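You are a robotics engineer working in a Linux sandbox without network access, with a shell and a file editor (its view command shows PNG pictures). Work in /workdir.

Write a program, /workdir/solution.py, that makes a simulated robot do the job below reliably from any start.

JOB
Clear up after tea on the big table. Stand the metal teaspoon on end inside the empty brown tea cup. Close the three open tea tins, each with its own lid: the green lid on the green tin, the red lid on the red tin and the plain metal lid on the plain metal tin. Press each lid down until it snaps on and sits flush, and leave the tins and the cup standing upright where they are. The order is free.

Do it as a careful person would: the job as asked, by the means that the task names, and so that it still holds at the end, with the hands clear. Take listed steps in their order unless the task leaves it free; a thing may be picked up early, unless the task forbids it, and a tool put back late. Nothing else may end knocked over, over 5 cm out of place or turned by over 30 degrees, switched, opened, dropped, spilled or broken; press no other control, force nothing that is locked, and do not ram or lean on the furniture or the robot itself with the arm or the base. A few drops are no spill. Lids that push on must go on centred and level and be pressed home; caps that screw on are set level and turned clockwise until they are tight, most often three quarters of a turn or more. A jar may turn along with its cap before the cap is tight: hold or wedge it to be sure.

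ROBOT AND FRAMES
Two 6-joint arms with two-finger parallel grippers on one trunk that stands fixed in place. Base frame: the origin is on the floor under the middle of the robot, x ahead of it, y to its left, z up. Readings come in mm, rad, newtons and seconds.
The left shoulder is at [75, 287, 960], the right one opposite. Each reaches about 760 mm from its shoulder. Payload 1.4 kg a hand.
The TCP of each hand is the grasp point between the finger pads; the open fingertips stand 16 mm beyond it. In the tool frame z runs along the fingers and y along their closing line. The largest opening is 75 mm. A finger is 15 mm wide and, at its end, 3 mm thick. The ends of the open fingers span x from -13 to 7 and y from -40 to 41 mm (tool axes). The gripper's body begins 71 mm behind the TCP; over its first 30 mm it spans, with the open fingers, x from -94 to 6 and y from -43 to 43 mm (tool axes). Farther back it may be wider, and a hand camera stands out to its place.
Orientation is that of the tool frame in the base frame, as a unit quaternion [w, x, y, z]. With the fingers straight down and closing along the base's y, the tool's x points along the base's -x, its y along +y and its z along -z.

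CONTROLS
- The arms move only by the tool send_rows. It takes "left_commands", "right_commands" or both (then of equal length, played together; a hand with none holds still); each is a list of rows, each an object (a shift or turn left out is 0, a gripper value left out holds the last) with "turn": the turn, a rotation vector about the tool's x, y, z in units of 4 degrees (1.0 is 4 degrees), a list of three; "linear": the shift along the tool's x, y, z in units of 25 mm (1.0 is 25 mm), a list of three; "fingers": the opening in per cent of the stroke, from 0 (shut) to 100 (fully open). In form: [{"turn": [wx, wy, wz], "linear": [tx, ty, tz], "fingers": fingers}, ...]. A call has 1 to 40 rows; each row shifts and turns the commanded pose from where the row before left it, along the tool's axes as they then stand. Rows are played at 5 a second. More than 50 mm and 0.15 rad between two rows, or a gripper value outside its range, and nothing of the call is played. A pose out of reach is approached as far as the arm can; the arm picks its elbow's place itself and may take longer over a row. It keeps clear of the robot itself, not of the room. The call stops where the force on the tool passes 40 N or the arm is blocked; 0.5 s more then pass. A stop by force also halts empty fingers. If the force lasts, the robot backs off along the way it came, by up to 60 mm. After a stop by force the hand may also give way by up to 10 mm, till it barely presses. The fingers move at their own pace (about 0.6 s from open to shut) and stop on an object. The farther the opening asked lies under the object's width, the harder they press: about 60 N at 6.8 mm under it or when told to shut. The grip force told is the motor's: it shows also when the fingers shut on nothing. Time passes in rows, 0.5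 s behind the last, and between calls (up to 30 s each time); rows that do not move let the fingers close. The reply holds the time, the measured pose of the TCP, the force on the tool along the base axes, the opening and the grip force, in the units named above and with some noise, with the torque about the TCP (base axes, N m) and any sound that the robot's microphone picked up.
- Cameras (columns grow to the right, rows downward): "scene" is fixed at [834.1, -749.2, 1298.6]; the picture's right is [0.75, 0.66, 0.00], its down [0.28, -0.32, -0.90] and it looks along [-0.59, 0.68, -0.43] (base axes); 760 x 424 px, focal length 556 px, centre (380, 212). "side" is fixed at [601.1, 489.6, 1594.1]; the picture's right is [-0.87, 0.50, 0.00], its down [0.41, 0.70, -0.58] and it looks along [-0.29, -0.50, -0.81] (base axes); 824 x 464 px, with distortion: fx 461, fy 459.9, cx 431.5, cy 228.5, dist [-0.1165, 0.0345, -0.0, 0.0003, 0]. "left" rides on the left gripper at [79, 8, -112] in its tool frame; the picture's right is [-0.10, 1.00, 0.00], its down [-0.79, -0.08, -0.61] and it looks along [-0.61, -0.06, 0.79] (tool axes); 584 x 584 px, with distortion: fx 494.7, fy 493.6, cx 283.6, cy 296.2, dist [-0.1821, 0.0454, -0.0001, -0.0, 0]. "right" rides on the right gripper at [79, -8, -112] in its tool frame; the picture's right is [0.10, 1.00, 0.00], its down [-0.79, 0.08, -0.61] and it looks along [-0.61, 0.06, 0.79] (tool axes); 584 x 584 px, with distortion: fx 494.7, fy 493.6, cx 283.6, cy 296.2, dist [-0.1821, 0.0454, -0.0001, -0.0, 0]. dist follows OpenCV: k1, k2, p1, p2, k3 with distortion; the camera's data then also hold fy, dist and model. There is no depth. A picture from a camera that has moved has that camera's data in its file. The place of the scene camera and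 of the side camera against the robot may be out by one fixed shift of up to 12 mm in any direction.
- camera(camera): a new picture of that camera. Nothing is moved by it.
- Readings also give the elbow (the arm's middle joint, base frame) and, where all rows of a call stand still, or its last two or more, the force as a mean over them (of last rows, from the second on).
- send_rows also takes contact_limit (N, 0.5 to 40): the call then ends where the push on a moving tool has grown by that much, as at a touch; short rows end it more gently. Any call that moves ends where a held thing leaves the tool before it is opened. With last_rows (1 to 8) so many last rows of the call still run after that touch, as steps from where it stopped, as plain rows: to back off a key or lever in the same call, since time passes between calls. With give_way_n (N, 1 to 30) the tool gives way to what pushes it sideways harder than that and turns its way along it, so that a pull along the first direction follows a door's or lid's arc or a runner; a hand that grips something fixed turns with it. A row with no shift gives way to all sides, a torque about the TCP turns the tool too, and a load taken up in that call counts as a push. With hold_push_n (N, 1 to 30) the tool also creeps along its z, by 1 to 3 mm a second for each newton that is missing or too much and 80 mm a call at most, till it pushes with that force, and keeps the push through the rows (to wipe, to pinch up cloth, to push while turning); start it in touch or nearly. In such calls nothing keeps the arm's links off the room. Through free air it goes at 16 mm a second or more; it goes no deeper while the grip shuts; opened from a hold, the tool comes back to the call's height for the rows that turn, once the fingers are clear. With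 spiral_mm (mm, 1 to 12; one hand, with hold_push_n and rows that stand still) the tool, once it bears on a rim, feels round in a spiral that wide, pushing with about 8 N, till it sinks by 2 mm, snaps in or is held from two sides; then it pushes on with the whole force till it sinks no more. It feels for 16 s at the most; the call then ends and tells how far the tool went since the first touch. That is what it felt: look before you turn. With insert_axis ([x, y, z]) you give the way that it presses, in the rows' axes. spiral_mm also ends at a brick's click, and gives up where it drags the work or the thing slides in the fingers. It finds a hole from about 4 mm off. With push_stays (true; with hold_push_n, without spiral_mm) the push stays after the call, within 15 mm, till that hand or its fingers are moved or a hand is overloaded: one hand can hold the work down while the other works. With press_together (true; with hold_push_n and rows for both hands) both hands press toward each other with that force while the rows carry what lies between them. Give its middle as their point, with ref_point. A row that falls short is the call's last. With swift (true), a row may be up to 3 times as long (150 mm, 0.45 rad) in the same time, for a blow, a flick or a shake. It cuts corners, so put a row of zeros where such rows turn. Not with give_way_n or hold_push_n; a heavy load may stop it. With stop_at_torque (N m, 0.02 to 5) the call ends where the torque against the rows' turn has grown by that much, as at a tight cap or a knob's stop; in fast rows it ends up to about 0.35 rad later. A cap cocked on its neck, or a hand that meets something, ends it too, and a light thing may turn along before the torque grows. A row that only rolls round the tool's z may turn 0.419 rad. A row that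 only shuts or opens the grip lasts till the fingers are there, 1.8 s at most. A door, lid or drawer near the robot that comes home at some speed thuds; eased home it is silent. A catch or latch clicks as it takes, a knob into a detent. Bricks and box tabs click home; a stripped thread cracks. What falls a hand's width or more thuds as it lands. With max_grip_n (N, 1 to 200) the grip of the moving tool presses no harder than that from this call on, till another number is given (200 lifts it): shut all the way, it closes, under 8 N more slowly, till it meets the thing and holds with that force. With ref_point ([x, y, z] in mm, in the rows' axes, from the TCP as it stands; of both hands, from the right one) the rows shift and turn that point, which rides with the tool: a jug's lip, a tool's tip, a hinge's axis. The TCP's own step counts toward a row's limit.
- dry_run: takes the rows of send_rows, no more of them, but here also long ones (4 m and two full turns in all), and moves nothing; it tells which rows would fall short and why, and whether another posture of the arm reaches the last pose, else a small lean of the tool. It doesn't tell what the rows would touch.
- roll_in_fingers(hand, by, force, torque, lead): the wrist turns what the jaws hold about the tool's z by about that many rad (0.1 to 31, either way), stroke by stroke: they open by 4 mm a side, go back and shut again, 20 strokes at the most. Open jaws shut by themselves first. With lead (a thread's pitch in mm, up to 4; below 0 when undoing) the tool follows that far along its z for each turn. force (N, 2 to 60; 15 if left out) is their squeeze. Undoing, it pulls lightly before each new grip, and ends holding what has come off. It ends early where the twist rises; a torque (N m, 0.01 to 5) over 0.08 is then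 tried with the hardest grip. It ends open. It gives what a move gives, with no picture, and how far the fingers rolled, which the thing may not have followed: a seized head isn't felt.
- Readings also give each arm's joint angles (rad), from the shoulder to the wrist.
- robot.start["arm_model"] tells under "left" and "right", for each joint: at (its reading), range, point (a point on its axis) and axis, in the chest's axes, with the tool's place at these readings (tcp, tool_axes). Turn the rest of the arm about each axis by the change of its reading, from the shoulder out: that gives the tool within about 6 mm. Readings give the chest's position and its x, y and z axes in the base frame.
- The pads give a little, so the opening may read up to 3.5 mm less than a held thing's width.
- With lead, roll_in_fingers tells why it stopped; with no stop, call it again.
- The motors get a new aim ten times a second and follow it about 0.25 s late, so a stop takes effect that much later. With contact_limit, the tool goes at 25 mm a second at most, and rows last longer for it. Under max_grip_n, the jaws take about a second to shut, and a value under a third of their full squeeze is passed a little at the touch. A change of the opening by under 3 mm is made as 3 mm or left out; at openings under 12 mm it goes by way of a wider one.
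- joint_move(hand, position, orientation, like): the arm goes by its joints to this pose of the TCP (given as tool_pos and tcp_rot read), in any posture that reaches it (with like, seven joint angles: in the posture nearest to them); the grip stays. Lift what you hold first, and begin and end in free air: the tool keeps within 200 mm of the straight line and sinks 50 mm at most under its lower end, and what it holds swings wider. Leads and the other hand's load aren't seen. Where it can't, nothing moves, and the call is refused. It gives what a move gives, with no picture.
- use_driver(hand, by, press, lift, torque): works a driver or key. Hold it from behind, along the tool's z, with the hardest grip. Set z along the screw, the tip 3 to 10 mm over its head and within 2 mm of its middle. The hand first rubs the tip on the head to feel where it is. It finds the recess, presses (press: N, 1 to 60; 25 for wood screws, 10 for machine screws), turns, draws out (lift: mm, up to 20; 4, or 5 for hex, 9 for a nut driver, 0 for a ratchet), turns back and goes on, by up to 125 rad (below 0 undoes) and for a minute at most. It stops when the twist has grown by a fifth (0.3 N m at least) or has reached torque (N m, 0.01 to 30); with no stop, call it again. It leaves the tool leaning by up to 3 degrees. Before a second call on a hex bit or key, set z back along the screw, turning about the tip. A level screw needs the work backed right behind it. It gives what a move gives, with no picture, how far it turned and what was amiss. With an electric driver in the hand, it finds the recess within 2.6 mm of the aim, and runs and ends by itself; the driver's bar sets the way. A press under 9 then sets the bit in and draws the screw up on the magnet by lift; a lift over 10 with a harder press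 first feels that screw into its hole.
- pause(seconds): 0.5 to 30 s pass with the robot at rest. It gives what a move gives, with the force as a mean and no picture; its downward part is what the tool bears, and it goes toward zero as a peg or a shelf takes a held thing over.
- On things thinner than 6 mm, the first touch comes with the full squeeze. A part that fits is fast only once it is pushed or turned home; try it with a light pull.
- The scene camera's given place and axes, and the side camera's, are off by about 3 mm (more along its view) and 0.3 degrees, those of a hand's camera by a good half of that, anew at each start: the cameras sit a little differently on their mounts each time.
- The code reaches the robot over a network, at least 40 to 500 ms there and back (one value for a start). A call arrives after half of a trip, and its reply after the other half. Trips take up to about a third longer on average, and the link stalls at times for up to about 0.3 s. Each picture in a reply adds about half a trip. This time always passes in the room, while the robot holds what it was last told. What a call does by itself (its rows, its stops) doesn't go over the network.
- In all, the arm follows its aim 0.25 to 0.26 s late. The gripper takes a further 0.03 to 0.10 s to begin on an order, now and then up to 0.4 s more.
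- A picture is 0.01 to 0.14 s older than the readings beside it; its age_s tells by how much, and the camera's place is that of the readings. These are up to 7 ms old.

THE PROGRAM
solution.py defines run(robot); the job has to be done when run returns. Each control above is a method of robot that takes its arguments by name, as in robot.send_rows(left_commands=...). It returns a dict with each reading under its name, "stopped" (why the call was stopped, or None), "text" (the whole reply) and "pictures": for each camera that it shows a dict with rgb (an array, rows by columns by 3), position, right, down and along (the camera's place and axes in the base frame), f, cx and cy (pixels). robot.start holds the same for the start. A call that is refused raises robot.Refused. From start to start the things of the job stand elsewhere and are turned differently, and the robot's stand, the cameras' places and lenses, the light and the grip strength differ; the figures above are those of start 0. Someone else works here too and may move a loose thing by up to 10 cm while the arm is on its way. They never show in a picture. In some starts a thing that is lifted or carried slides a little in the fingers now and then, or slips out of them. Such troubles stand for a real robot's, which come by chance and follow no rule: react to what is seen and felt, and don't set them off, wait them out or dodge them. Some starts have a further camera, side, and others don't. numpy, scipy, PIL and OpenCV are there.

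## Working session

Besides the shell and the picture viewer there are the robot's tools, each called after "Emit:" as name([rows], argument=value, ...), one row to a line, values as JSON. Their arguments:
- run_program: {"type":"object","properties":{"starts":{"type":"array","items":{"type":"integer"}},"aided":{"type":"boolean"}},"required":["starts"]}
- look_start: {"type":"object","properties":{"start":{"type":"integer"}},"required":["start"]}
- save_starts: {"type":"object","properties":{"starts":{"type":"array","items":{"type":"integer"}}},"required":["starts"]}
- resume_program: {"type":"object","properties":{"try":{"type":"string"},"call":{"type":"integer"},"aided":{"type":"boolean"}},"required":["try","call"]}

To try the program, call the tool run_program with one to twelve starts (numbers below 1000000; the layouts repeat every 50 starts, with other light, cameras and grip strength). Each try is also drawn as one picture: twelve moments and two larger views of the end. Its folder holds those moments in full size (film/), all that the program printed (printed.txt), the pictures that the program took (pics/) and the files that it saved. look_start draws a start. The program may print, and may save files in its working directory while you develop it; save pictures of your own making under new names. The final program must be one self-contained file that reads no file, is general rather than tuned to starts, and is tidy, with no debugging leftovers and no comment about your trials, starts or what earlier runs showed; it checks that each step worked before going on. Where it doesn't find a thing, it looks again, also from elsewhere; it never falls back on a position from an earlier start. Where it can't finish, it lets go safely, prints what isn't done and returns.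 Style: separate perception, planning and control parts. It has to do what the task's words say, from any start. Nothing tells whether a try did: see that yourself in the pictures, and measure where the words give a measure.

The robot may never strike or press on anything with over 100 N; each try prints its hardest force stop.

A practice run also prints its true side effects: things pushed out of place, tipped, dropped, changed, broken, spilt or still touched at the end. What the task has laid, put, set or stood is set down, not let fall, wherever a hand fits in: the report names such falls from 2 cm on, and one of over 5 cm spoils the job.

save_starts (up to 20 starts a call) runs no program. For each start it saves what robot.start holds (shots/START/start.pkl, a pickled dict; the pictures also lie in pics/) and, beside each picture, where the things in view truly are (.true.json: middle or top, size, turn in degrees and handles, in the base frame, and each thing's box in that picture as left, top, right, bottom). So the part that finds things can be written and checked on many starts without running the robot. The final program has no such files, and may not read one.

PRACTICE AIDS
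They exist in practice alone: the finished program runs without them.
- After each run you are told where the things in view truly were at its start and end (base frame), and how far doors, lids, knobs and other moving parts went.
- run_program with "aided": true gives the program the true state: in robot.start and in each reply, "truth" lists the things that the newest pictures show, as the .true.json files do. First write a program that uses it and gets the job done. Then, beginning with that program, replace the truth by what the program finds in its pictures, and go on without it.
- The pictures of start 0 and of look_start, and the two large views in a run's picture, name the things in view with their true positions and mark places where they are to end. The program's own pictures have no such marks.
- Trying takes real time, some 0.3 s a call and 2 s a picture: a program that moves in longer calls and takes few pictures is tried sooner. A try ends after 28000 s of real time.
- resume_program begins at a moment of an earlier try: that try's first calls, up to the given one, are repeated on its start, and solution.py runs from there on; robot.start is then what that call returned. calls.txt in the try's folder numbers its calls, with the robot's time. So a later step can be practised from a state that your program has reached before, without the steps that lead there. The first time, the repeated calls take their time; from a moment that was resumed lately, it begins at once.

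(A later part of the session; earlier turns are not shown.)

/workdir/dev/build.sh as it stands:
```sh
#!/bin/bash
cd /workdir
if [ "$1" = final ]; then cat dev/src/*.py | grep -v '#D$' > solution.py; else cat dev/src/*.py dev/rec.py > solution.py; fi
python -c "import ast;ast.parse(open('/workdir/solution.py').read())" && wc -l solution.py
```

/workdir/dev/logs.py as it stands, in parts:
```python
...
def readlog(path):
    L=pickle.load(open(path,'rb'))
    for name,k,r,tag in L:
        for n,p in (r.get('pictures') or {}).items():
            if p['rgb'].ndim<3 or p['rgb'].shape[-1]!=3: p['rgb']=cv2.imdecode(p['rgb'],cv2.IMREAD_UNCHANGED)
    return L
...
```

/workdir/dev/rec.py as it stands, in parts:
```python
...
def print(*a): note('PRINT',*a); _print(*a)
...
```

```bash
cd /workdir && cat dev/src/26_scene.py; sed -n 150,200p runs/057_start900/calls.txt | cut -c1-200; ls runs/057_start900/pics | grep png | sed -n 28,60p | tr '\n' ' '
```

```text
# ============================================================ perception: the scene

class Sighting:
    """A standing thing as one picture shows it, kept in the camera's own frame."""

    def __init__(self, name, view, shape, fix):
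        self.name, self.view, self.shape, self.seen, self.score = name, view, shape, fix.seen, fix.score
        self.top, self.axis = (fix.pos - view.eye) @ view.axes, fix.axis @ view.axes
        range_doubt = np.r_[0.008 * (fix.pos - view.eye), 0.0, 0.0]
        spread = fix.spread[:5, :5] + np.outer(range_doubt, range_doubt) + np.diag([0.8] * 3 + [0.4 * DEG] * 2) ** 2
        self.whiten = np.linalg.inv(np.linalg.cholesky(spread[2:, 2:]))
        self.gain = spread[:2, 2:] @ np.linalg.inv(spread[2:, 2:])

    def measure(self):
        """Its top if it stands upright on the table, and by how many sigmas the picture says otherwise."""
        top, axis = self.view.eye + self.view.axes @ self.top, self.view.axes @ self.axis
        amiss = np.array([top[2] - TABLE - self.shape.height, axis[0], axis[1]])
        return np.append(top[:2] - self.gain @ amiss, TABLE + self.shape.height), self.whiten @ amiss

    def trust(self):
        return self.seen * (self.score - 0.45) / (1 + (length(self.measure()[1]) / 3) ** 2)


def softened(amiss, tolerance):
    """Rows of residuals, shrunk so that a row far beyond the tolerance hardly counts (Cauchy's loss)."""
    ratio = np.maximum(np.sum(amiss ** 2, axis=1, keepdims=True) / tolerance ** 2, 1e-9)
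    return (amiss * np.sqrt(np.log1p(ratio) / ratio)).ravel()


def calibrate(models, sightings):
    """Find the arms' errors with which things stand upright on the table and stay put between pictures."""
    sure = [s for s in sightings if s.seen > 0.55]
    views = {s.view for s in sure}
    pairs = []
    for late, sighting in enumerate(sure):
        pairs += [(early, late) for early in range(late) if sure[early].name == sighting.name][-2:]

    def residuals(errors, tolerance):
        for model, own in zip(models, errors.reshape(len(models), -1)):
            model.errors = own
        for view in views:
            view.place()
        tops, amiss = np.reshape([s.measure() for s in sure], (-1, 2, 3)).transpose(1, 0, 2)
        moved = np.reshape([tops[a] - tops[b] for a, b in pairs], (-1, 3))[:, :2] / 2.0
        strains = [model.strain() for model in models]
        return np.concatenate(strains + [softened(amiss, tolerance), softened(moved, tolerance)])

    errors = np.concatenate([model.errors for model in models])
    scale = np.tile([DEG] * 6 + [3.0] * 3, len(models))
    for tolerance in (8.0, 2.0):
        errors = least_squares(residuals, errors, x_scale=scale, ftol=1e-4, args=(tolerance,)).x
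    residuals(errors, 2.0)
    for sighting in sightings:
        sighting.view.place()


class Scene:
    """What is known of the table: where the top of each round thing, and the spoon, were last seen."""

    SPOON_EVIDENCE = 1.92

    def __init__(self, models):
        self.models = models
        self.shapes = {"green lid": CADDY_LID, "red lid": CADDY_LID, "metal lid": METAL_LID,
                       "green tin": CADDY, "red tin": CADDY, "metal tin": METAL_TIN, "cup": CUP}
        self.sightings = []
        self.places, self.trust = {}, {}
        self.spoon = None
        self.table_axes = np.eye(3)

    def take_in(self, views):
        """Learn from pictures taken from above; gives the names of the things found in them."""
        fresh = [Sighting(name, view, self.shapes[name], fix)
                 for view in views for name, fix in find_round_things(view, self.shapes)]
        found = self.add(fresh)
        for view in views:
            view.place()
        spoons = [(evidence - self.doubt(fix.pos), fix) for view in views for evidence, fix in find_spoons(view)]
        evidence, spoon = max(spoons, key=lambda entry: entry[0], default=(0.0, None))
        if evidence > self.SPOON_EVIDENCE:
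            self.spoon = spoon
            found.add("spoon")
        return found

    def doubt(self, place):
        """What speaks against the spoon lying there: other things stand far back, and it is not moved far."""
        far_back = self.depth(place) > self.back() + 80
        far_off = self.spoon is not None and length(place - self.spoon.pos) > 130
        return 0.15 * far_back + 0.15 * far_off

    def add(self, fresh):
        """Calibrate anew and note where things stand; of two sightings at odds, the more trusted one counts."""
        self.sightings += fresh
        calibrate(self.models, self.sightings)
        found = set()
        for sighting in sorted(fresh, key=Sighting.trust, reverse=True):
            name, (top, amiss) = sighting.name, sighting.measure()
            too_far = length(top - self.places.get(name, top)) > 150
            rivals = [other for other, place in self.places.items() if other != name and length((place - top)[:2]) < 45]
            if name in found or length(amiss) > 5 or too_far or any(self.trust[r] > sighting.trust() for r in rivals):
                continue
            for rival in rivals:
                self.forget(rival)
            self.places[name], self.trust[name] = top, sighting.trust()
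            found.add(name)
        return found

    def confirm(self, view, name):
        """The exact fix of a thing in a close picture, or None if it is not where it was."""
        shape = self.shapes[name]
        fix = find_close_by(view, name, shape, self.places[name])
        if fix is None:
            return None
        sighting = Sighting(name, view, shape, fix)
        self.add([sighting])
        view.place()
        return fit(view, shape, standing(sighting.measure()[0]), (3.0, 3.0, 1.5), 0.5 * DEG, reaches=(8, 5, 3))

    def place_of(self, name):
        if name == "spoon":
            return self.spoon.pos if self.spoon else None
        return self.places.get(name)

    def forget(self, name):
        if name == "spoon":
            self.spoon = None
        self.places.pop(name, None)

    def put_together(self, lid, tin):
        self.shapes[tin] = closed(self.shapes[tin], self.shapes.pop(lid))
        self.places[tin] = self.places[tin] + LID_RISE * UP
        self.forget(lid)

    def square_up(self):
        """Take the table's near edge to run along the row in which the lids lie."""
        lids = np.array([top for name, top in self.places.items() if name.endswith("lid")])
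        if len(lids) > 1:
            self.table_axes = rot_z(min(np.arange(-70, 71) * DEG, key=lambda yaw: np.ptp(lids @ heading(yaw))))

    def depth(self, points):
        """How far points lie toward the table's far side."""
        return points @ self.table_axes[:, 0]

    def back(self):
        """The depth up to which the table is taken to hold nothing but the things of the job."""
        tall = [self.depth(top) for name, top in self.places.items() if not name.endswith("lid")]
        return np.median(tall or SEARCHED[0])

    def on_table(self, poses, feet):
        """Those of the poses in which a thing's feet lie where things have been seen standing."""
        seen = np.vstack([s.measure()[0] + 30 * circle(UP, 8) for s in self.sightings if length(s.measure()[1]) < 3])
        table = cv2.convexHull(seen[:, :2].astype(np.float32))
        return [pose for pose in poses
                if all(cv2.pointPolygonTest(table, (x, y), False) > 0 for x, y, _ in pose.apply(feet))]

    def spots_near(self, place, yaws, feet):
        """Poses on the table near a place, nearest first."""
        shifts = sorted(product(range(-120, 121, 30), range(-200, 201, 50), [0]), key=np.linalg.norm)
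        poses = [Pose(place + self.table_axes @ shift, rot_z(yaw)) for shift, yaw in product(shifts, yaws)]
        return self.on_table(poses, feet)

    def posts(self, *but):
        """The things as upright cylinders: rows of x, y, radius and the top's height."""
        rows = [(*top[:2], self.shapes[name].radius, top[2]) for name, top in self.places.items() if name not in but]
        if self.spoon and "spoon" not in but:
            rows += [(*(self.spoon.pos + x * self.spoon.axes[:, 0])[:2], radius, TABLE + 14)
                     for x, radius in ((-60, 10), (-40, 10), (-20, 10), (0, 10), (20, 10), (40, 15), (55, 15))]
        return np.array(rows).reshape(-1, 4)


150 264.9 s send_rows
151 269.0 s send_rows
152 269.1 s camera
153 275.6 s send_rows
154 275.7 s camera
155 276.6 s camera
156 278.1 s send_rows
157 282.8 s send_rows
158 282.9 s camera
159 284.0 s send_rows
160 285.0 s send_rows
161 286.0 s send_rows
162 288.4 s send_rows
163 289.4 s send_rows
164 290.4 s send_rows
165 291.6 s send_rows
166 293.4 s send_rows
167 295.5 s send_rows
168 296.8 s send_rows
169 298.0 s send_rows
170 299.8 s send_rows
171 300.6 s joint_move
172 301.8 s send_rows
173 305.6 s send_rows
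174 305.7 s camera
175 309.0 s send_rows
176 309.1 s camera
177 311.6 s send_rows
178 311.7 s camera
179 314.1 s send_rows
180 314.2 s camera
181 318.3 s send_rows
182 319.7 s send_rows
183 322.4 s send_rows
184 322.4 s camera
185 325.7 s send_rows
186 325.8 s camera
187 328.3 s send_rows
188 328.4 s camera
189 330.9 s send_rows
190 331.2 s camera
191 340.8 s send_rows
192 341.8 s send_rows
193 344.0 s send_rows
194 344.1 s camera
195 347.4 s send_rows
196 347.4 s camera
197 349.9 s send_rows
198 350.0 s camera
199 352.5 s send_rows
200 352.6 s camera
137_left.png 139_left.png 159_left.png 163_right.png 167_right.png 184_left.png 186_left.png 187_scene.png 190_left.png 207_left.png 210_left.png 212_left.png 214_left.png 218_right.png 221_right.png 223_right.png 225_right.png 230_left.png 232_left.png 234_left.png 236_left.png 240_right.png 243_right.png 245_right.png 247_right.png 252_left.png 254_left.png 256_left.png 260_right.png 262_right.png 265_right.png 267_right.png 269_left.png 
```

```bash
cd /workdir && R=runs/057_start900; python dev/sheet.py /tmp/s1.png 3 500 $R/pics/184_left.png $R/pics/186_left.png $R/pics/187_scene.png $R/pics/190_left.png $R/film/07*.png $R/pics/207_left.png; cat dev/replay.py | head -60; cat dev/src/10_arm.py | sed -n 1,139p
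```

```text
import sys,glob,types,numpy as np
sys.path.insert(0,'dev')
from logs import readlog
np.set_printoptions(precision=1,suppress=True,linewidth=220,legacy='1.25')
class End(Exception): pass
class Fake:
    class Refused(Exception): pass
    def __init__(s,path,stop=None):
        s.L=readlog(path); s.start=s.L[0][2]; s.i=0; s.stop=stop or len(s.L)
    def __getattr__(s,name):
        def call(**k):
            s.i+=1
            if s.i>=s.stop or s.L[s.i][0]!=name: raise End(s.i)
            return s.L[s.i][2]
        return call
def module(src='dev/src',note=None):
    m=types.ModuleType('m'); sys.modules['m']=m
    text=open(src).read() if src.endswith('.py') else ''.join(open(f).read() for f in sorted(glob.glob(src+'/*.py')))
    text=text.split('\nimport pickle as _pk')[0]
    exec(compile(text,'sol','exec'),m.__dict__); m.note=note or (lambda *a:None)
    return m
# ============================================================ the arm's model

class Kinematics:
    """Closed-form model of one arm as its motors read it, measured out of robot.start['arm_model']."""

    def __init__(self, model, chest):
        used = [0, 1, 3, 4, 5, 6]
        points = np.array(model["point"])[used] + chest
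        axes = np.array(model["axis"])[used]
        tcp, tool = np.array(model["tcp"]) + chest, np.array(model["tool_axes"]).T
        wrist = points[4] + axes[4] * ((points[3] - points[4]) @ axes[4])
        self.foot = np.array([points[0, 0], points[0, 1], points[1, 2]])
        self.crank = length(points[1, :2] - points[0, :2])
        self.upper = length(points[2] - points[1])
        self.fore = length(points[3] - points[2])
        self.neck = length(wrist - points[3])
        self.wrist_to_tcp = tool.T @ (tcp - wrist)
        self.home = self.inverse(Pose(tcp, tool))
        sign = np.sign(np.sum(self.frames(self.home)[1] * axes, axis=1))
        spans = np.array(model["range"])[used] - np.array(model["at"])[used, None]
        self.limits = np.sort(self.home[:, None] + sign[:, None] * spans, axis=1)

    def frames(self, q):
        """The pose of the TCP, the joints' axes, and points on them."""
        turn = rot_z(q[0])
        side = turn[:, 1]
        pitch = np.cumsum(q[1:4])
        link = [turn @ [np.sin(a), 0.0, np.cos(a)] for a in pitch]
        shoulder = self.foot + self.crank * turn[:, 0]
        elbow = shoulder + self.upper * link[0]
        knuckle = elbow + self.fore * link[1]
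        wrist = knuckle + self.neck * link[2]
        hand = turn @ rot_y(pitch[2])
        tool = hand @ rot_x(q[4]) @ rot_z(q[5])
        axes = np.array([UP, side, side, side, hand[:, 0], tool[:, 2]])
        points = np.array([self.foot, shoulder, elbow, knuckle, wrist, wrist])
        return Pose(wrist + tool @ self.wrist_to_tcp, tool), axes, points

    def pose(self, q):
        return self.frames(q)[0]

    def inverse(self, pose):
        """Joint angles for a pose; the elbow is straight where the pose is too far."""
        wrist = pose.apply(-self.wrist_to_tcp) - self.foot
        yaw = yaw_of(wrist)
        local = rot_z(-yaw) @ pose.axes
        pitch = np.arctan2(local[0, 2], local[2, 2]) % (2 * np.pi)
        swing = -np.arcsin(np.clip(local[1, 2], -1, 1))
        roll = yaw_of((rot_x(-swing) @ rot_y(-pitch) @ local)[:, 0])
        out = length(wrist[:2]) - self.crank - self.neck * np.sin(pitch)
        high = wrist[2] - self.neck * np.cos(pitch)
        cosine = (out ** 2 + high ** 2 - self.upper ** 2 - self.fore ** 2) / (2 * self.upper * self.fore)
        bend = np.arccos(np.clip(cosine, -1, 1))
        lift = np.arctan2(out, high) - np.arctan2(self.fore * np.sin(bend), self.upper + self.fore * np.cos(bend))
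        return np.array([yaw, lift, bend, pitch - lift - bend, swing, roll])

    def room(self, q):
        """How far the joints are from the nearest limit, or from a straight elbow."""
        return min(np.min(q - self.limits[:, 0]), np.min(self.limits[:, 1] - q), q[2] - 0.25)

    def allowed(self, q):
        """The nearest joint angles that keep within the limits, with the elbow bent."""
        short = max(0.2 - q[2], 0.0)
        bent = q + short * np.array([0, -0.5, 1, -0.5, 0, 0])
        return np.clip(bent, self.limits[:, 0] + 0.01, self.limits[:, 1] - 0.01)

    def levers(self, q):
        """How the TCP moves with each joint, one row a joint."""
        pose, axes, points = self.frames(q)
        return np.cross(axes, pose.pos - points)


def read_pose(reply, side):
    w, x, y, z = reply[f"{side}_tcp_rot"]
    return Pose(np.array(reply[f"{side}_tool_pos"], float), Rotation.from_quat([x, y, z, w]).as_matrix())


def camera_pose(picture):
    u, _, vt = np.linalg.svd(np.array([picture["right"], picture["down"], picture["along"]], float).T)
    return Pose(np.array(picture["position"], float), u @ vt)


class ArmModel:
    """Where a hand truly is for given joint readings. The errors are learnt from the hand's pictures."""

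    JOINT_DOUBT = np.array([0.5, 0.5, 0.5, 3.0, 3.0, 3.0]) * DEG
    PLACE_DOUBT = 5.0

    def __init__(self, start, side):
        self.side = side
        self.kinematics = Kinematics(start["arm_model"][side], np.array(start["chest position"]))
        self.mount = read_pose(start, side).inverse().then(camera_pose(start["pictures"][side]))
        self.mount_error = np.zeros(3)
        self.errors = np.zeros(9)

    def pose(self, joints):
        return self.kinematics.pose(joints + self.errors[:6]).shifted(self.errors[6:])

    def joints(self, pose):
        return self.kinematics.inverse(pose.shifted(-self.errors[6:])) - self.errors[:6]

    def between(self, start, goal, part):
        """The pose that part of the way along: the TCP goes straight, the hand turns as the joints do."""
        first, last = self.joints(start), self.joints(goal)
        return Pose(start.pos + part * (goal.pos - start.pos), self.pose(first + part * (last - first)).axes)

    def wrist(self, pose):
        """The frame of the wrist's middle joint for a pose of the TCP; its x is that joint's axis."""
        roll = self.kinematics.inverse(pose)[5]
        return Pose(pose.apply(-self.kinematics.wrist_to_tcp), pose.axes @ rot_z(-roll))

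    def joints_in(self, picture):
        """The joint readings at which the hand took a picture."""
        return self.kinematics.inverse(camera_pose(picture).then(self.mount.inverse()))

    def room(self, pose):
        """How freely a pose is reached, in rad of the joints; below zero, it is not."""
        joints = self.joints(pose)
        return min(self.kinematics.room(joints), self.kinematics.room(joints + self.errors[:6]),
                   0.03 + self.gap_to_trunk(self.kinematics.pose(joints)) / 100)

    def gap_to_trunk(self, pose):
        """How much nearer the robot lets a hand come to the trunk's beam and to its own arm's foot."""
        tcp, camera, wrist = pose.apply(np.array([np.zeros(3), self.mount.pos, -self.kinematics.wrist_to_tcp])) \
            - self.kinematics.foot
        return min(max(camera[0] - 135, camera[2] + 75), max(tcp[0] - 175, tcp[2] + 60),
                   length(camera[:2]) - 100, max(length(wrist[:2]) - 195, wrist[2] - 60))

    def bearing(self, place):
        """The yaw of a place as seen from the arm's foot."""
        return yaw_of(place - self.kinematics.foot)

    def strain(self):
        """The errors as multiples of what is to be expected of them."""
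        home = self.kinematics.home
        shift = self.pose(home).pos - self.kinematics.pose(home).pos
        return np.r_[self.errors[:6] / self.JOINT_DOUBT, shift / self.PLACE_DOUBT]
```

View /tmp/s1.png

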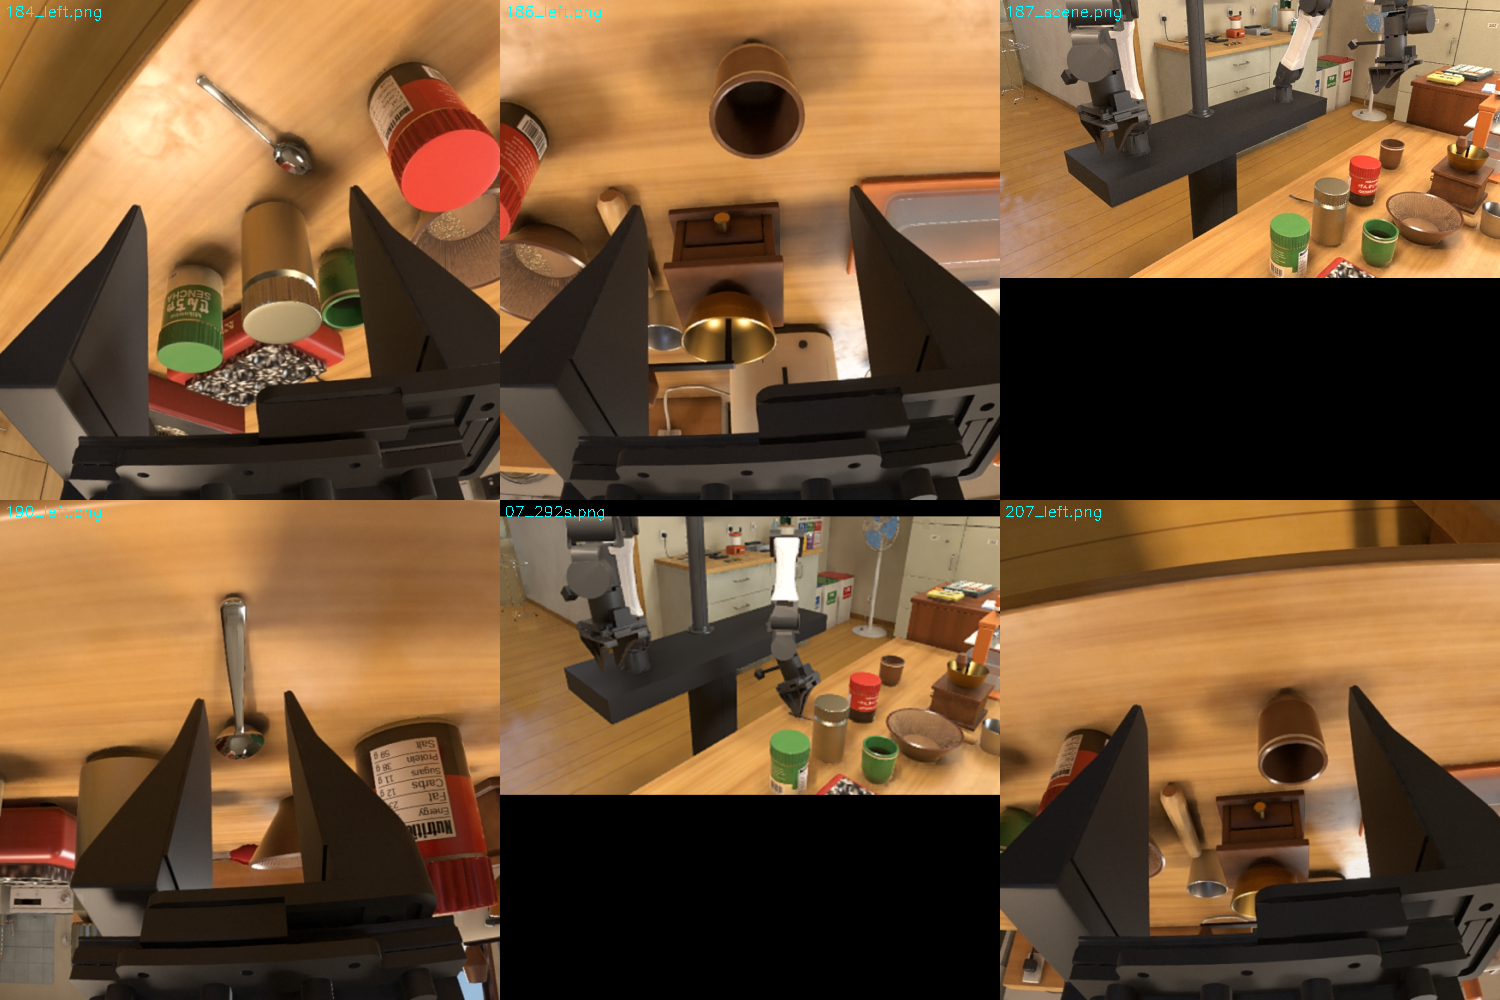

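```bash
cd /workdir && cp -r dev/src dev/src_v32 && bash dev/build.sh && cat dev/logs.py && cat dev/peek.py | head -30; grep -l "left the tool" runs/*/printed.txt | wc -l; grep -H "left the tool" runs/*/printed.txt | cut -c1-110
```

```text
1925 solution.py
import pickle, cv2, numpy as np
def readlog(path):
    L=pickle.load(open(path,'rb'))
    for name,k,r,tag in L:
        for n,p in (r.get('pictures') or {}).items():
            if p['rgb'].ndim<3 or p['rgb'].shape[-1]!=3: p['rgb']=cv2.imdecode(p['rgb'],cv2.IMREAD_UNCHANGED)
    return L
def shots(path):
    """(tag, camera, picture, last reading, truth)"""
    out=[]
    for name,k,r,tag in readlog(path):
        if 'time_s' in r and 'left_tool_pos' in r: last=r
        for n,p in (r.get('pictures') or {}).items(): out.append((tag if name!='start' else 'start',n,p,last,r.get('truth')))
    return out
def sheet(imgs,cols,size,path):
    T=[cv2.resize(np.ascontiguousarray(i),size,interpolation=cv2.INTER_AREA) for i in imgs]
    while len(T)%cols: T.append(np.zeros_like(T[0]))
    cv2.imwrite(path,np.vstack([np.hstack(T[i:i+cols]) for i in range(0,len(T),cols)])[...,::-1])
def run(robot):
    s = robot.start
    print({k: v for k, v in s.items() if k.startswith("left_")})
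    for cam in ("scene", "side"):
        try:
            r = robot.camera(camera=cam)
            print([(t["name"], t["centre"], t.get("tilt")) for t in r["truth"] if "tea" in t["name"] and "centre" in t])
        except robot.Refused as e:
            print(e)
33
runs/014_start12/printed.txt:spoon: stopped in row 6 (left hand): the held thing left the tool; the commanded 
runs/014_start12/printed.txt:spoon: stopped in row 26 (left hand): the held thing left the tool; the commanded
runs/014_start8/printed.txt:spoon: stopped in row 6 (left hand): the held thing left the tool; the commanded p
runs/015_start12/printed.txt:<run_path>.Setback: stopped in row 6 (right hand): the held thing left the tool; 
runs/023_start50/printed.txt:spoon: stopped in row 6 (left hand): the held thing left the tool; the commanded 
runs/023_start71/printed.txt:spoon: stopped in row 8 (left hand): the held thing left the tool; the commanded 
runs/025_start12/printed.txt:spoon: stopped in row 5 (left hand): the held thing left the tool; the commanded 
runs/025_start71/printed.txt:spoon: stopped in row 18 (left hand): the held thing left the tool; the commanded
runs/026_start121/printed.txt:spoon: stopped in row 6 (left hand): the held thing left the tool; the commanded
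runs/028_start85/printed.txt:spoon: stopped in row 6 (left hand): the held thing left the tool; the commanded 
runs/029_start335/printed.txt:spoon: stopped in row 5 (left hand): the held thing left the tool; the commanded
runs/030_start41/printed.txt:spoon: stopped in row 6 (left hand): the held thing left the tool; the commanded 
runs/030_start44/printed.txt:spoon: stopped in row 4 (left hand): the held thing left the tool; the commanded 
runs/031_start80/printed.txt:spoon: stopped in row 5 (left hand): the held thing left the tool; the commanded 
runs/032_start212/printed.txt:spoon: stopped in row 5 (left hand): the held thing left the tool; the commanded
runs/033_start146/printed.txt:spoon: stopped in row 8 (left hand): the held thing left the tool; the commanded
runs/040_start83/printed.txt:spoon: stopped in row 11 (right hand): the held thing left the tool; the commande
runs/042_start244/printed.txt:spoon: forced: the held thing left the tool
runs/042_start249/printed.txt:spoon: forced: the held thing left the tool
runs/042_start260/printed.txt:spoon: forced: the held thing left the tool
runs/043_start324/printed.txt:spoon: stopped in row 9 (left hand): the held thing left the tool; the commanded
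runs/044_start401/printed.txt:spoon: stopped in row 12 (left hand): the held thing left the tool; the commande
runs/044_start425/printed.txt:spoon: stopped in row 5 (left hand): the held thing left the tool; the commanded
runs/044_start428/printed.txt:spoon: stopped in row 9 (left hand): the held thing left the tool; the commanded
runs/046_start404/printed.txt:spoon: stopped in row 6 (left hand): the held thing left the tool; the commanded
runs/047_start36/printed.txt:skew 22 stopped in row 6 (right hand): the held thing left the tool; the commande
runs/047_start41/printed.txt:skew 45 stopped in row 6 (left hand): the held thing left the tool; the commanded
runs/050_start440/printed.txt:stopped in row 8 (right hand): the held thing left the tool; the commanded pose 
runs/051_start440/printed.txt:stopped in row 7 (right hand): the held thing left the tool; the commanded pose 
runs/056_start833/printed.txt:spoon: stopped in row 6 (left hand): the held thing left the tool; the commanded
runs/057_start900/printed.txt:spoon: stopped in row 7 (left hand): the held thing left the tool; the commanded
runs/057_start904/printed.txt:spoon: stopped in row 5 (left hand): the held thing left the tool; the commanded
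runs/057_start922/printed.txt:spoon: stopped in row 5 (right hand): the held thing left the tool; the commande
runs/057_start922/printed.txt:spoon: stopped in row 6 (left hand): the held thing left the tool; the commanded
runs/057_start944/printed.txt:spoon: stopped in row 5 (left hand): the held thing left the tool; the commanded
```

Emit:
run_program(starts=[900], aided=true)

```text
start 900: the program ran to its end; ended at 320 s after 180 calls; force stops 0; side effects: none; picture: runs/058_start900/film.png
truly, at the start (base frame, mm): tea caddy middle [542.0, -261.0, 794.0], turned -133.0 degrees; tea caddy middle [521.0, 68.0, 794.0], turned 67.0 degrees; tea tin middle [540.0, -119.0, 805.0], turned -172.0 degrees; teaspoon middle [438.0, -45.0, 747.0], turned 91.0 degrees; brown tea cup middle [484.0, 301.0, 779.0], turned -99.0 degrees; tea caddy lid middle [400.0, 90.0, 754.0], turned 90.0 degrees; tea tin lid middle [390.0, -170.0, 754.0], turned 90.0 degrees; tea caddy lid middle [400.0, -290.0, 754.0], turned 90.0 degrees
truly, at the end (base frame, mm): tea caddy middle [537.0, -261.0, 794.0], turned -136.0 degrees; tea caddy middle [513.0, 71.0, 794.0], turned 59.0 degrees; tea tin middle [539.0, -120.0, 805.0], turned -172.0 degrees; teaspoon middle [491.0, 281.0, 806.0], turned 105.0 degrees; brown tea cup middle [484.0, 301.0, 779.0], turned -99.0 degrees; tea caddy lid middle [537.0, -261.0, 839.0], turned 84.0 degrees; kitchen timer middle [450.0, 785.0, 915.0], turned -180.0 degrees; kitchen timer start key middle [416.0, 809.0, 930.0], slid to -0.0 (shut 0.0, open 3.0); kitchen timer seconds key middle [450.0, 809.0, 930.0], slid to -0.0 (shut 0.0, open 3.0); takoyaki griddle switch middle [611.0, -390.0, 770.0], turned to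 -0.0 degrees (shut 0.0, open 20.0); pickle press screw middle [680.0, 521.0, 980.0], turned to 0.0 degrees (shut 0.0, open 2160.0); pickle press spindle middle [680.0, 530.0, 947.0], slid to 0.0 (shut 0.0, open 121.0); kitchen timer minute key middle [484.0, 809.0, 930.0], slid to -0.0 (shut 0.0, open 3.0); pickle press plate middle [680.0, 530.0, 875.0], slid to -0.0 (shut 0.0, open 25.0)
truly, parts that move: takoyaki griddle switch turns from 0 (shut) to 20 (open) degrees: -0 at the start, -0 to -0 on the way, -0 at the end; coffee mill crank turns from 0 (shut) to 360 (open) degrees: -0 at the start, -0 to -0 on the way, -0 at the end; coffee mill drawer slides from 0 (shut) to 70 (open) mm: -0 at the start, -0 to -0 on the way, -0 at the end; pickle press screw turns from 0 (shut) to 2160 (open) degrees: 0 at the start, 0 to 0 on the way, 0 at the end; pickle press spindle slides from 0 (shut) to 121 (open) mm: 0 at the start, 0 to 0 on the way, 0 at the end; pickle press plate slides from 0 (shut) to 25 (open) mm: -0 at the start, -0 to -0 on the way, -0 at the end; kitchen timer start key slides from 0 (shut) to 3 (open) mm: -0 at the start, -0 to -0 on the way, -0 at the end; kitchen timer seconds key slides from 0 (shut) to 3 (open) mm: -0 at the start, -0 to -0 on the way, -0 at the end
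all done
```

```bash
cd /workdir && R=runs/058_start900; grep -n -A30 "plan spoon" $R/notes.txt | cut -c1-200; sed -n 150,180p $R/calls.txt | tr '\n' ';'; cat > dev/t100.py <<'E'
import sys; sys.path.insert(0,'dev')
import numpy as np
from logs import readlog
from scipy.spatial.transform import Rotation as Ro
np.set_printoptions(precision=1,suppress=True,linewidth=220,legacy='1.25')
L=readlog(sys.argv[1]+'/log.pkl')
side=sys.argv[4] if len(sys.argv)>4 else 'left'
for i in range(int(sys.argv[2]),min(int(sys.argv[3]),len(L))):
    n,k,r,_=L[i]
    if n=='camera':
        print(i,'cam',k,[ (t.get('centre'),t.get('turn')) for t in r.get('truth',[]) if 'spoon' in t['name']]); continue
    rows=k.get(side+'_commands')
    w,x,y,z=r[side+'_tcp_rot']; A=Ro.from_quat([x,y,z,w]).as_matrix()
    print(i,n,len(rows or []),r['time_s'],np.array(r[side+'_tool_pos']),'z',A[:,2].round(2).tolist(),'x',A[:,0].round(2).tolist(),r[side+'_grip_width'],r['stopped'],r.get('heard'))
    if rows and len(rows)>6: print('     mm/row',np.array([25*np.linalg.norm(q.get('linear',0)) for q in rows]),'deg/row',np.array([4*np.linalg.norm(q.get('turn',0)) for q in rows]))
E
python dev/t100.py $R 152 181
```

```text
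80:[131] plan spoon right 10.86 (SpoonGrip(facing=1, pitch=0.13962634015954636, along=-28.0, roll=0.0), (array([441.9, -35.9, 739.9]), 0.0))
81-[134]   spoon close [-1.4  1.8 -0.3] 0.55 0.90
82-[137]   settle [-2.5 -0.7 -2.2] [-0.2  0.6  0.2]
83-[140]   settle [-0.9 -0.2  7.1] [-0.3  0.2 -0.3]
84-[142] spoon grip 6.30
85-[143] carry low [0. 0. 0.]
86-[145]   settle [-1.2  0.9  0.1] [ 0.  -0.3 -0.1]
87-[148]   settle [-0.6  1.1  2.6] [-0.   0.3  0.3]
88-[153] spot spoon [432.3 -32.2 740. ] 0 0
89:[153] plan spoon left 13.86 (SpoonGrip(facing=1, pitch=0.5585053606381855, along=-42.0, roll=0.0), None)
90-[155] spot cup [488.  312.1 818. ] 0 0
91-[156] into cup 13.86 105.00 26.00
92-[159]   spoon close [ 8.3 -4.  -0.4] 0.67 1.00
93-[161]   settle [ 0.2 -0.4 -1.1] [-0.   0.   0.1]
94-[164]   settle [-0.7  0.5  7.6] [ 0.2  0.  -0.3]
95-[166] spoon grip 7.00
96-[167] swing []
97-[167] carry low [ 0.  0. 35.]
98-[168]   settle [-0.4 -1.2 -0.1] [ 0.5 -0.1  0.1]
99-[170]   cup change 0.00
100-[172]   settle [-0.9 -0.4 -1. ] [-0.  -0.1 -0. ]
101-[175]   settle [-0.9 -0.1 -2.7] [ 0.1  0.3 -0.1]
102-[176] in cup [-0.2 -0.6 -2.2] 7.00
103-[179]   cup seen True
104-[179]   handle 25.380577 0.0
105-[180] PRINT all done
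150 258.4 s send_rows;151 266.2 s send_rows;152 270.2 s send_rows;153 270.3 s camera;154 276.8 s send_rows;155 276.9 s camera;156 277.9 s camera;157 279.4 s send_rows;158 284.1 s send_rows;159 284.2 s camera;160 285.3 s send_rows;161 286.4 s send_rows;162 289.0 s send_rows;163 290.0 s send_rows;164 291.0 s send_rows;165 292.2 s send_rows;166 294.0 s send_rows;167 294.1 s camera;168 301.3 s send_rows;169 301.4 s camera;170 301.6 s camera;171 304.7 s send_rows;172 305.7 s send_rows;173 307.1 s send_rows;174 308.1 s send_rows;175 309.1 s send_rows;176 309.2 s camera;177 310.7 s send_rows;178 313.3 s send_rows;179 313.4 s camera;180 319.9 s send_rows;152 send_rows 17 270.2 [357.   28.2 984.5] z [0.09, -0.1, -0.99] x [-0.76, 0.64, -0.13] 75.1 None None
     mm/row [ 5.3 11.8 19.1 25.6 31.2 36.9 39.5 41.2 41.5 38.4 36.9 33.5 26.4 19.8 12.2  4.1  0. ] deg/row [1.  1.2 1.9 2.6 3.1 3.6 3.9 4.1 4.1 3.9 3.6 3.3 3.2 1.9 1.2 0.4 0. ]
153 cam {'camera': 'left'} [([435.0, -41.0, 747.0], None)]
154 send_rows 12 276.8 [427.  293.4 984.6] z [0.13, 0.0, -0.99] x [-0.99, -0.04, -0.13] 75.1 None None
     mm/row [10.4 16.3 25.6 32.8 37.3 39.2 37.2 33.  25.5 15.8  5.6  0. ] deg/row [2.  2.5 4.  5.1 5.8 5.5 5.8 5.1 4.  3.1 0.9 0. ]
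155 cam {'camera': 'left'} [([435.0, -41.0, 747.0], None)]
156 cam {'camera': 'scene'} [([435.0, -41.0, 747.0], None)]
157 send_rows 2 279.4 [427.8 293.8 984.9] z [0.13, 0.0, -0.99] x [-0.99, -0.04, -0.13] 28.5 None None
158 send_rows 20 284.1 [384.8 -36.  783.7] z [0.5, 0.07, -0.86] x [-0.86, -0.07, -0.5] 28.5 None None
     mm/row [ 6.2 14.3 22.9 30.2 35.7 41.  41.9 39.9 36.5 30.9 23.5 14.7  5.  15.1 24.6 33.6 33.5 24.5  9.   0. ] deg/row [1.1 0.9 1.5 2.  2.4 2.2 3.9 3.1 3.  2.7 2.1 1.4 0.5 1.  0.  0.  0.  0.  0.  0. ]
159 cam {'camera': 'left'} [([435.0, -41.0, 747.0], None)]
160 send_rows 2 285.3 [392.1 -40.  783.2] z [0.51, 0.03, -0.86] x [-0.86, -0.02, -0.51] 28.5 None None
161 send_rows 2 286.4 [394.2 -36.9 782.5] z [0.5, 0.04, -0.87] x [-0.87, -0.02, -0.5] 28.5 None None
162 send_rows 10 289.0 [393.4 -36.1 754.6] z [0.5, 0.04, -0.87] x [-0.87, -0.01, -0.5] 28.5 None None
     mm/row [6.8 3.1 4.8 5.8 6.2 5.8 4.8 3.1 1.1 0. ] deg/row [0.4 0.  0.  0.  0.  0.  0.  0.  0.  0. ]
163 send_rows 2 290.0 [393.4 -36.2 754.2] z [0.5, 0.04, -0.87] x [-0.87, -0.01, -0.5] 28.1 None None
164 send_rows 2 291.0 [393.4 -36.2 754.2] z [0.5, 0.04, -0.87] x [-0.87, -0.01, -0.5] 28.1 None None
165 send_rows 2 292.2 [394.9 -37.9 753.9] z [0.5, 0.03, -0.86] x [-0.86, -0.02, -0.5] 7.4 None None
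166 send_rows 6 294.0 [394.  -37.4 773.4] z [0.5, 0.03, -0.87] x [-0.87, -0.02, -0.5] 7.0 None None
167 cam {'camera': 'left'} [([435.0, -42.0, 765.0], None)]
168 send_rows 31 301.3 [495.9 272.1 939.1] z [0.11, -0.52, -0.85] x [0.25, -0.81, 0.53] 7.0 None None
     mm/row [ 5.  26.7 32.9 26.6 10.2  9.2 12.5 20.1 13.4 13.2 15.9 15.8 18.3 18.5 18.8 18.9 18.1 18.3 17.8 18.3 16.1 16.5 13.5 13.9 20.7 12.9  4.4 13.4 17.5  8.7  0. ] deg/row [0.4 0.  0.  0.  0.  1.8 4.  6.6 4.4 4.5 5.4 5.4 6.1 6.1 6.6 6.6 6.8 6.9 6.4 6.5 5.8 5.9 4.9 4.9 7.4 4.6 1.6 0.5 0.  0.  0. ]
169 cam {'camera': 'left'} [([489.0, 283.0, 895.0], None)]
170 cam {'camera': 'scene'} [([489.0, 283.0, 895.0], None)]
171 send_rows 12 304.7 [495.  272.8 865.5] z [0.1, -0.53, -0.85] x [0.25, -0.81, 0.53] 7.0 None None
     mm/row [ 1.8  4.3  6.7  8.6  9.9 10.3  9.8  8.6  6.7  4.3  1.5  0. ] deg/row [0.7 0.1 0.  0.1 0.1 0.1 0.1 0.1 0.  0.  0.  0. ]
172 send_rows 2 305.7 [496.1 273.  864.5] z [0.11, -0.53, -0.84] x [0.25, -0.8, 0.54] 7.0 None None
173 send_rows 4 307.1 [495.7 272.9 854.3] z [0.1, -0.53, -0.84] x [0.25, -0.81, 0.54] 7.0 None None
174 send_rows 2 308.1 [495.8 273.2 852.5] z [0.1, -0.53, -0.84] x [0.25, -0.81, 0.53] 7.0 None None
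175 send_rows 2 309.1 [496.2 273.3 852.7] z [0.1, -0.53, -0.84] x [0.25, -0.81, 0.53] 7.0 None None
176 cam {'camera': 'left'} [([490.0, 284.0, 809.0], None)]
177 send_rows 2 310.7 [496.1 273.3 852.5] z [0.1, -0.53, -0.85] x [0.25, -0.81, 0.53] 46.2 None None
178 send_rows 10 313.3 [489.2 293.9 902.6] z [0.1, -0.53, -0.84] x [0.26, -0.81, 0.53] 46.2 None None
     mm/row [ 1.2  5.1  7.8  9.6 10.2  9.6  7.8  5.1  1.8  0. ] deg/row [0.2 0.  0.  0.  0.  0.  0.  0.  0.  0. ]
179 cam {'camera': 'left'} [([491.0, 281.0, 806.0], None)]
180 send_rows 28 319.9 [258.3 433.7 995.7] z [0.05, -0.03, -1.0] x [-1.0, -0.02, -0.05] 46.2 None None
     mm/row [ 6.2  8.8  7.2  3.3  5.5  7.6  9.5 11.3 12.9 14.4 15.5 16.5 17.2 17.6 17.7 17.5 17.1 16.4 15.4 14.2 12.8 11.1  9.4  7.4  5.4  3.3  1.1  0. ] deg/row [0.3 0.  1.  1.3 2.2 3.  3.8 4.5 5.2 5.7 6.2 6.5 6.8 6.9 7.  6.9 6.7 6.4 6.1 5.6 5.  4.4 3.7 2.9 2.1 1.3 0.4 0. ]
```

```bash
cd /workdir && grep -H -A1 "swing" runs/0[4-5]*/notes.txt | grep -v '^--' | sed 's/runs\///; s/\/notes.txt//' | paste - - | cut -c1-150 | awk '{print}' | tail -50; ls -t dev/t*.py | head -12; grep -l toward_cup dev/t*.py dev/x*.py dev/e*.py
```

```text
040_start146:[128] swing [ 48.1 303.8   5. ]	040_start146-[129] carry low [ 0.  0. 15.]
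040_start219:[211] swing [ 90.1 144.5  30.2]	040_start219-[213] carry low [ 0.  0. 15.]
040_start83:[319] swing [103.9 229.3   6.1]	040_start83-[320] carry low [ 0.  0. 15.]
041_start212:[216] swing [77.4 85.5 29.7]	041_start212-[217] carry low [ 0.  0. 15.]
041_start83:[217] swing [123.7 223.6   5.3]	041_start83-[218] carry low [ 0.  0. 15.]
042_start244:[151] swing []	042_start244-[151] carry low [ 0.  0. 70.]
042_start249:[145] swing [ 40.1 123.4  27.8]	042_start249-[146] carry low [ 0.  0. 15.]
042_start260:[157] swing []	042_start260-[157] carry low [ 0.  0. 35.]
043_start296:[139] swing [ 45.4 303.3   6. ]	043_start296-[140] carry low [ 0.  0. 15.]
043_start305:[196] swing [ 61.8 211.8   4.1]	043_start305-[197] carry low [ 0.  0. 15.]
043_start308:[168] swing [ 35.5 -29.8  24.9]	043_start308-[169] carry low [ 0.  0. 15.]
043_start311:[159] swing []	043_start311-[159] carry low [ 0.  0. 35.]
043_start316:[168] swing [ 16.1 169.7  29.6]	043_start316-[170] carry low [ 0.  0. 15.]
043_start323:[163] swing []	043_start323-[163] carry low [ 0.  0. 70.]
043_start324:[147] swing [56.  58.6  2.9]	043_start324-[148] !! stopped in row 9 (left hand): the held thing left the tool; the commanded pose is now 
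043_start324:[189] swing [ 20.4 239.3   4.5]	043_start324-[190] carry low [ 0.  0. 15.]
043_start327:[147] swing []	043_start327-[147] carry low [ 0.  0. 35.]
043_start334:[162] swing [ 70.8 172.1   5.5]	043_start334-[163] carry low [ 0.  0. 15.]
043_start338:[172] swing [ 74.3 165.3   1.8]	043_start338-[173] carry low [ 0.  0. 15.]
046_start404:[202] swing []	046_start404-[202] carry low [ 0.  0. 70.]
046_start404:[243] swing [ 35.  109.    1.7]	046_start404-[244] carry low [ 0.  0. 35.]
046_start440:[192] swing []	046_start440-[192] carry low [ 0.  0. 70.]
050_start440:[154] swing []	050_start440-[154] carry low [ 0.  0. 70.]
051_start440:[201] swing []	051_start440-[201] carry low []
058_start900:[167] swing []	058_start900-[167] carry low [ 0.  0. 35.]
dev/t100.py
dev/t99.py
dev/t98.py
dev/t97.py
dev/t96.py
dev/t95.py
dev/t94.py
dev/t93.py
dev/t92.py
dev/t91.py
dev/t90.py
dev/t81.py
dev/t42.py
```

```bash
cd /workdir && cat dev/t42.py; echo ------; cat dev/t99.py; echo -----; cat dev/state.py; echo ----; cat dev/skew.py | head -40; cat runs/047_start36/printed.txt runs/047_start41/printed.txt | cut -c1-200; nproc
```

```text
exec(open('/workdir/dev/t29.py').read().split("if __name__")[0])
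def low(p,pose): return pose.apply(p.grip.load())[:,2].min()-TABLE
def go(sc,P):
    o=[]
    for k in range(2):
        p=plan_spoon(P,sc)
        if p.grip is None: return 'none'
        pl=[q for q in P if q.model.side==p.side][0]; start=p.grip.hand_for(sc.spoon).shifted(25*UP); o.append(desc(p,sc))
        if p.lay_at:
            g=p.grip.hand_for(p.lay_at).shifted(25*UP); w=pl.low_way(p.grip,start,g,p.lay_at.pos); o.append(f'r{(w[1].pos-g.pos)[2]:.0f}' if w else 'HIGH'); sc.spoon=p.lay_at
        else:
            m,yaw,lean=pl.into_cup(p.grip); ic=spoon_in_cup(sc.places['cup'],yaw,lean)
            t0=time.time(); w=pl.toward_cup(p.grip,start,ic); o.append(f'{time.time()-t0:.1f}s')
            at=w[1] if w else start; sp=at.then(p.grip.held()); w2=pl.low_way(p.grip,at,p.grip.hand_for(ic).shifted(CUP_ENTRY*UP),ic.pos)
            o.append(f"{'' if w else 'STAY '}edge{sp.pos[0]-edge:.0f} dy{sp.pos[1]-ic.pos[1]:.0f} yaw{yaw_of(sp.axes[:,0])/DEG:.0f} h{low(p,at):.0f} "+(f'H{low(p,w2[1]):.0f}' if w2 else 'HIGH')); break
    return ' '.join(o)
for i in range(int(sys.argv[1]),30,2):
    sc,P=layout(i); edge=sc.places['red lid'][0]-100
    for c in ('green','red','metal'): sc.put_together(c+' lid',c+' tin')
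    s0=sc.spoon; o=[go(sc,P)]
    while len(o)<2:
        sc.spoon=s0.shifted(shift()); pts=sc.spoon.apply(SPOON.hull())
        if gap_to(sc.posts('spoon'),pts)<8 or pts[:,0].min()<edge: continue
        o.append(go(sc,P))
    print(i,' | '.join(o),flush=True)
------
import pickle,numpy as np
A=pickle.load(open('/tmp/plans_src_v31.pkl','rb')); B=pickle.load(open('/tmp/plans_src.pkl','rb'))
D=180/np.pi
g=lambda t:'f%d p%.0f a%.0f'%(t[0],t[1]*D,t[2])
nl=0
for i,(a,b) in enumerate(zip(A,B)):
    o=[]
    for c in ('green','red','metal'):
        if abs(a[c][0]-b[c][0])>.5 or a[c][1]!=b[c][1]: o.append('%s %.0f->%.0f'%(c,a[c][0],b[c][0]))
    if a['spoon'][1:]!=b['spoon'][1:] or abs(a['spoon'][0]-b['spoon'][0])>2: o.append('spoon %.0f %s %s %s -> %.0f %s %s %s'%(a['spoon'][0],a['spoon'][1][0],g(a['spoon'][2]),'L'*a['spoon'][3],b['spoon'][0],b['spoon'][1][0],g(b['spoon'][2]),'L'*b['spoon'][3]))
    if abs(a['cup'][1]-b['cup'][1])>2 or a['cup'][2]!=b['cup'][2]: o.append('cup %.0f y%.0f l%.0f %s -> %.0f y%.0f l%.0f %s'%(a['cup'][1],a['cup'][2]*D,a['cup'][3]*D,g(a['cup'][4]),b['cup'][1],b['cup'][2]*D,b['cup'][3]*D,g(b['cup'][4])))
    if o: print(i,' | '.join(o))
for X in (A,B): print('spoon',np.percentile([x['spoon'][0] for x in X],[0,10,50]).round(1),'cup',np.percentile([x['cup'][1] for x in X],[0,10,50]).round(1),'relay',sum(x['spoon'][3] for x in X),sum(x['cup'][0] for x in X),'t',np.mean([x['t'] for x in X],axis=0).round(1))
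-----
CP=np.array( [542.9294241688468, -260.7932934153034, 848.0042139459534] )
CR=np.array( [[-0.8161940258187589, -0.0028119208766432123, 0.5777710665295994], [-0.009723222301366007, 0.9999133945005273, -0.008869185222498369], [-0.5776960889307159, -0.012856772511647812, -0.8161506798592636]] )
MODEL= {'left': {'at': [0.70023, 0.15516, 0.0, 1.54287, 1.44461, 1.5783, 0.69761], 'range': [[-2.58309, 3.01942], [-1.53589, 2.05949], [0.0, 0.0], [0.03491, 3.05433], [-1.53589, 1.53589], [0.03491, 3.10669], [-2.05949, 2.05949]], 'point': [[60.0, 300.0, -40.9], [75.3, 287.1, 0.0], [75.3, 287.1, 0.0], [106.5, 260.8, 260.8], [298.1, 99.3, 289.2], [328.3, 73.9, 215.2], [298.2, 99.6, 179.9]], 'axis': [[0.0, 0.0, -1.0], [0.6444, 0.7647, 0.0], [0.0, 0.0, 0.0], [0.6444, 0.7647, 0.0], [0.6444, 0.7647, 0.0], [0.7647, -0.6444, -0.0011], [-0.004, -0.0065, 1.0]], 'slides': [False, False, False, False, False, False, False], 'tcp': [254.8, 100.5, 48.8], 'tool_axes': [[-1.0, 0.0027, -0.004], [0.0027, 1.0, 0.0065], [0.004, 0.0065, -1.0]]}, 'right': {'at': [-0.69516, 0.0747, 0.0, 1.63677, 1.42524, 1.57865, -0.69132], 'range': [[-2.58309, 3.01942], [-1.53589, 2.05949], [0.0, 0.0], [0.03491, 3.05433], [-1.53589, 1.53589], [0.03491, 3.10669], [-2.05949, 2.05949]], 'point': [[60.0, -300.0, -40.9], [75.4, -312.8, 0.0], [75.4, -312.8, 0.0], [90.5, -325.4, 263.3], [283.3, -486.2, 288.3], [313.9, -511.7, 214.5], [283.5, -486.7, 179.0]], 'axis': [[0.0, 0.0, 1.0], [0.6405, 0.768, 0.0], [0.0, 0.0, 0.0], [0.6405, 0.768, 0.0], [0.6405, 0.768, 0.0], [-0.7679, 0.6405, -0.005], [-0.0012, -0.0092, -1.0]], 'slides': [False, False, False, False, False, False, False], 'tcp': [239.3, -487.8, 48.1], 'tool_axes': [[-1.0, 0.0039, 0.0011], [0.0039, 1.0, -0.0092], [-0.0012, -0.0092, -1.0]]}}
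----

_grips = spoon_grips
def _do(self):
    global spoon_grips
    for hand in self.hands.values():
        hand.arm.anchor()
    self.search("spoon", *self.scene.shapes)
    self.scene.square_up()
    for skew in (45, -22, -45, 22, 45, -45):
        def make(takers):
            sc = self.scene
            opts = [(p.at_spoon(g, sc.spoon), p, g) for p in takers for g in _grips() if abs(g.skew / DEG - skew) < 1]
            m, p, g = max(opts, key=lambda o: o[0])
            spots = list(sc.spots_near(sc.spoon.pos, [yaw_of(sc.spoon.axes[:, 0]) + k * DEG for k in (30, -30)], np.outer([SPOON.END, SPOON.BOWL], [1, 0, 0])))[:12] or [Pose(sc.spoon.pos, sc.spoon.axes)]
            spot = max(spots, key=lambda s: p.at_spoon(g, s))
            return SpoonPlan(min(m, p.at_spoon(g, spot)) - 10, p.model.side, g, spot)
        try:
            self.search("spoon")
            plan = self.fresh_plan("spoon", make)
            with SpoonWork(self.use(plan.side), plan.grip) as work:
                work.take()
                work.lay(plan.lay_at)
            work.hand.spot("spoon")
            print("skew", skew, "laid off by", (self.scene.spoon.pos - plan.lay_at.pos).round(), round(yaw_of((plan.lay_at.axes.T @ self.scene.spoon.axes)[:, 0]) / DEG), "upturned" if self.scene.spoon.shape is not SPOON else "")
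        except Setback as e:
            print("skew", skew, e)
    for hand in self.hands.values():
        hand.park()
Job.do = _do
skew 45 no way to get at the spoon
skew -22 laid off by [-8. -3.  0.] -9 
skew -45 no way to get at the spoon
skew 22 stopped in row 6 (right hand): the held thing left the tool; the commanded pose is now the measured one
skew 45 laid off by [ 3. 28.  0.] 36 
skew -45 laid off by [-17. -33.  -0.] -41 
skew 45 stopped in row 6 (left hand): the held thing left the tool; the commanded pose is now the measured one
skew -22 the spoon is not where it was
skew -45 laid off by [-13. -13.   0.] -30 
skew 22 laid off by [ 4.  3. -0.] 6 
skew 45 laid off by [-10.  15.  -0.] 25 
skew -45 laid off by [-19. -17.   0.] -34 
2
```

```bash
cd /workdir && grep -n -B2 -A22 "class Spoon" dev/src/22_fit.py; grep -n "TABLE =\|SEARCHED =" dev/src/*.py; ls shots | wc -l; ls shots/0
```

```text
dev/src/20_view.py:3:TABLE = 740.0
dev/src/24_find.py:3:SEARCHED = (200.0, 720.0), (-560.0, 560.0)
50
pics
start.pkl
```

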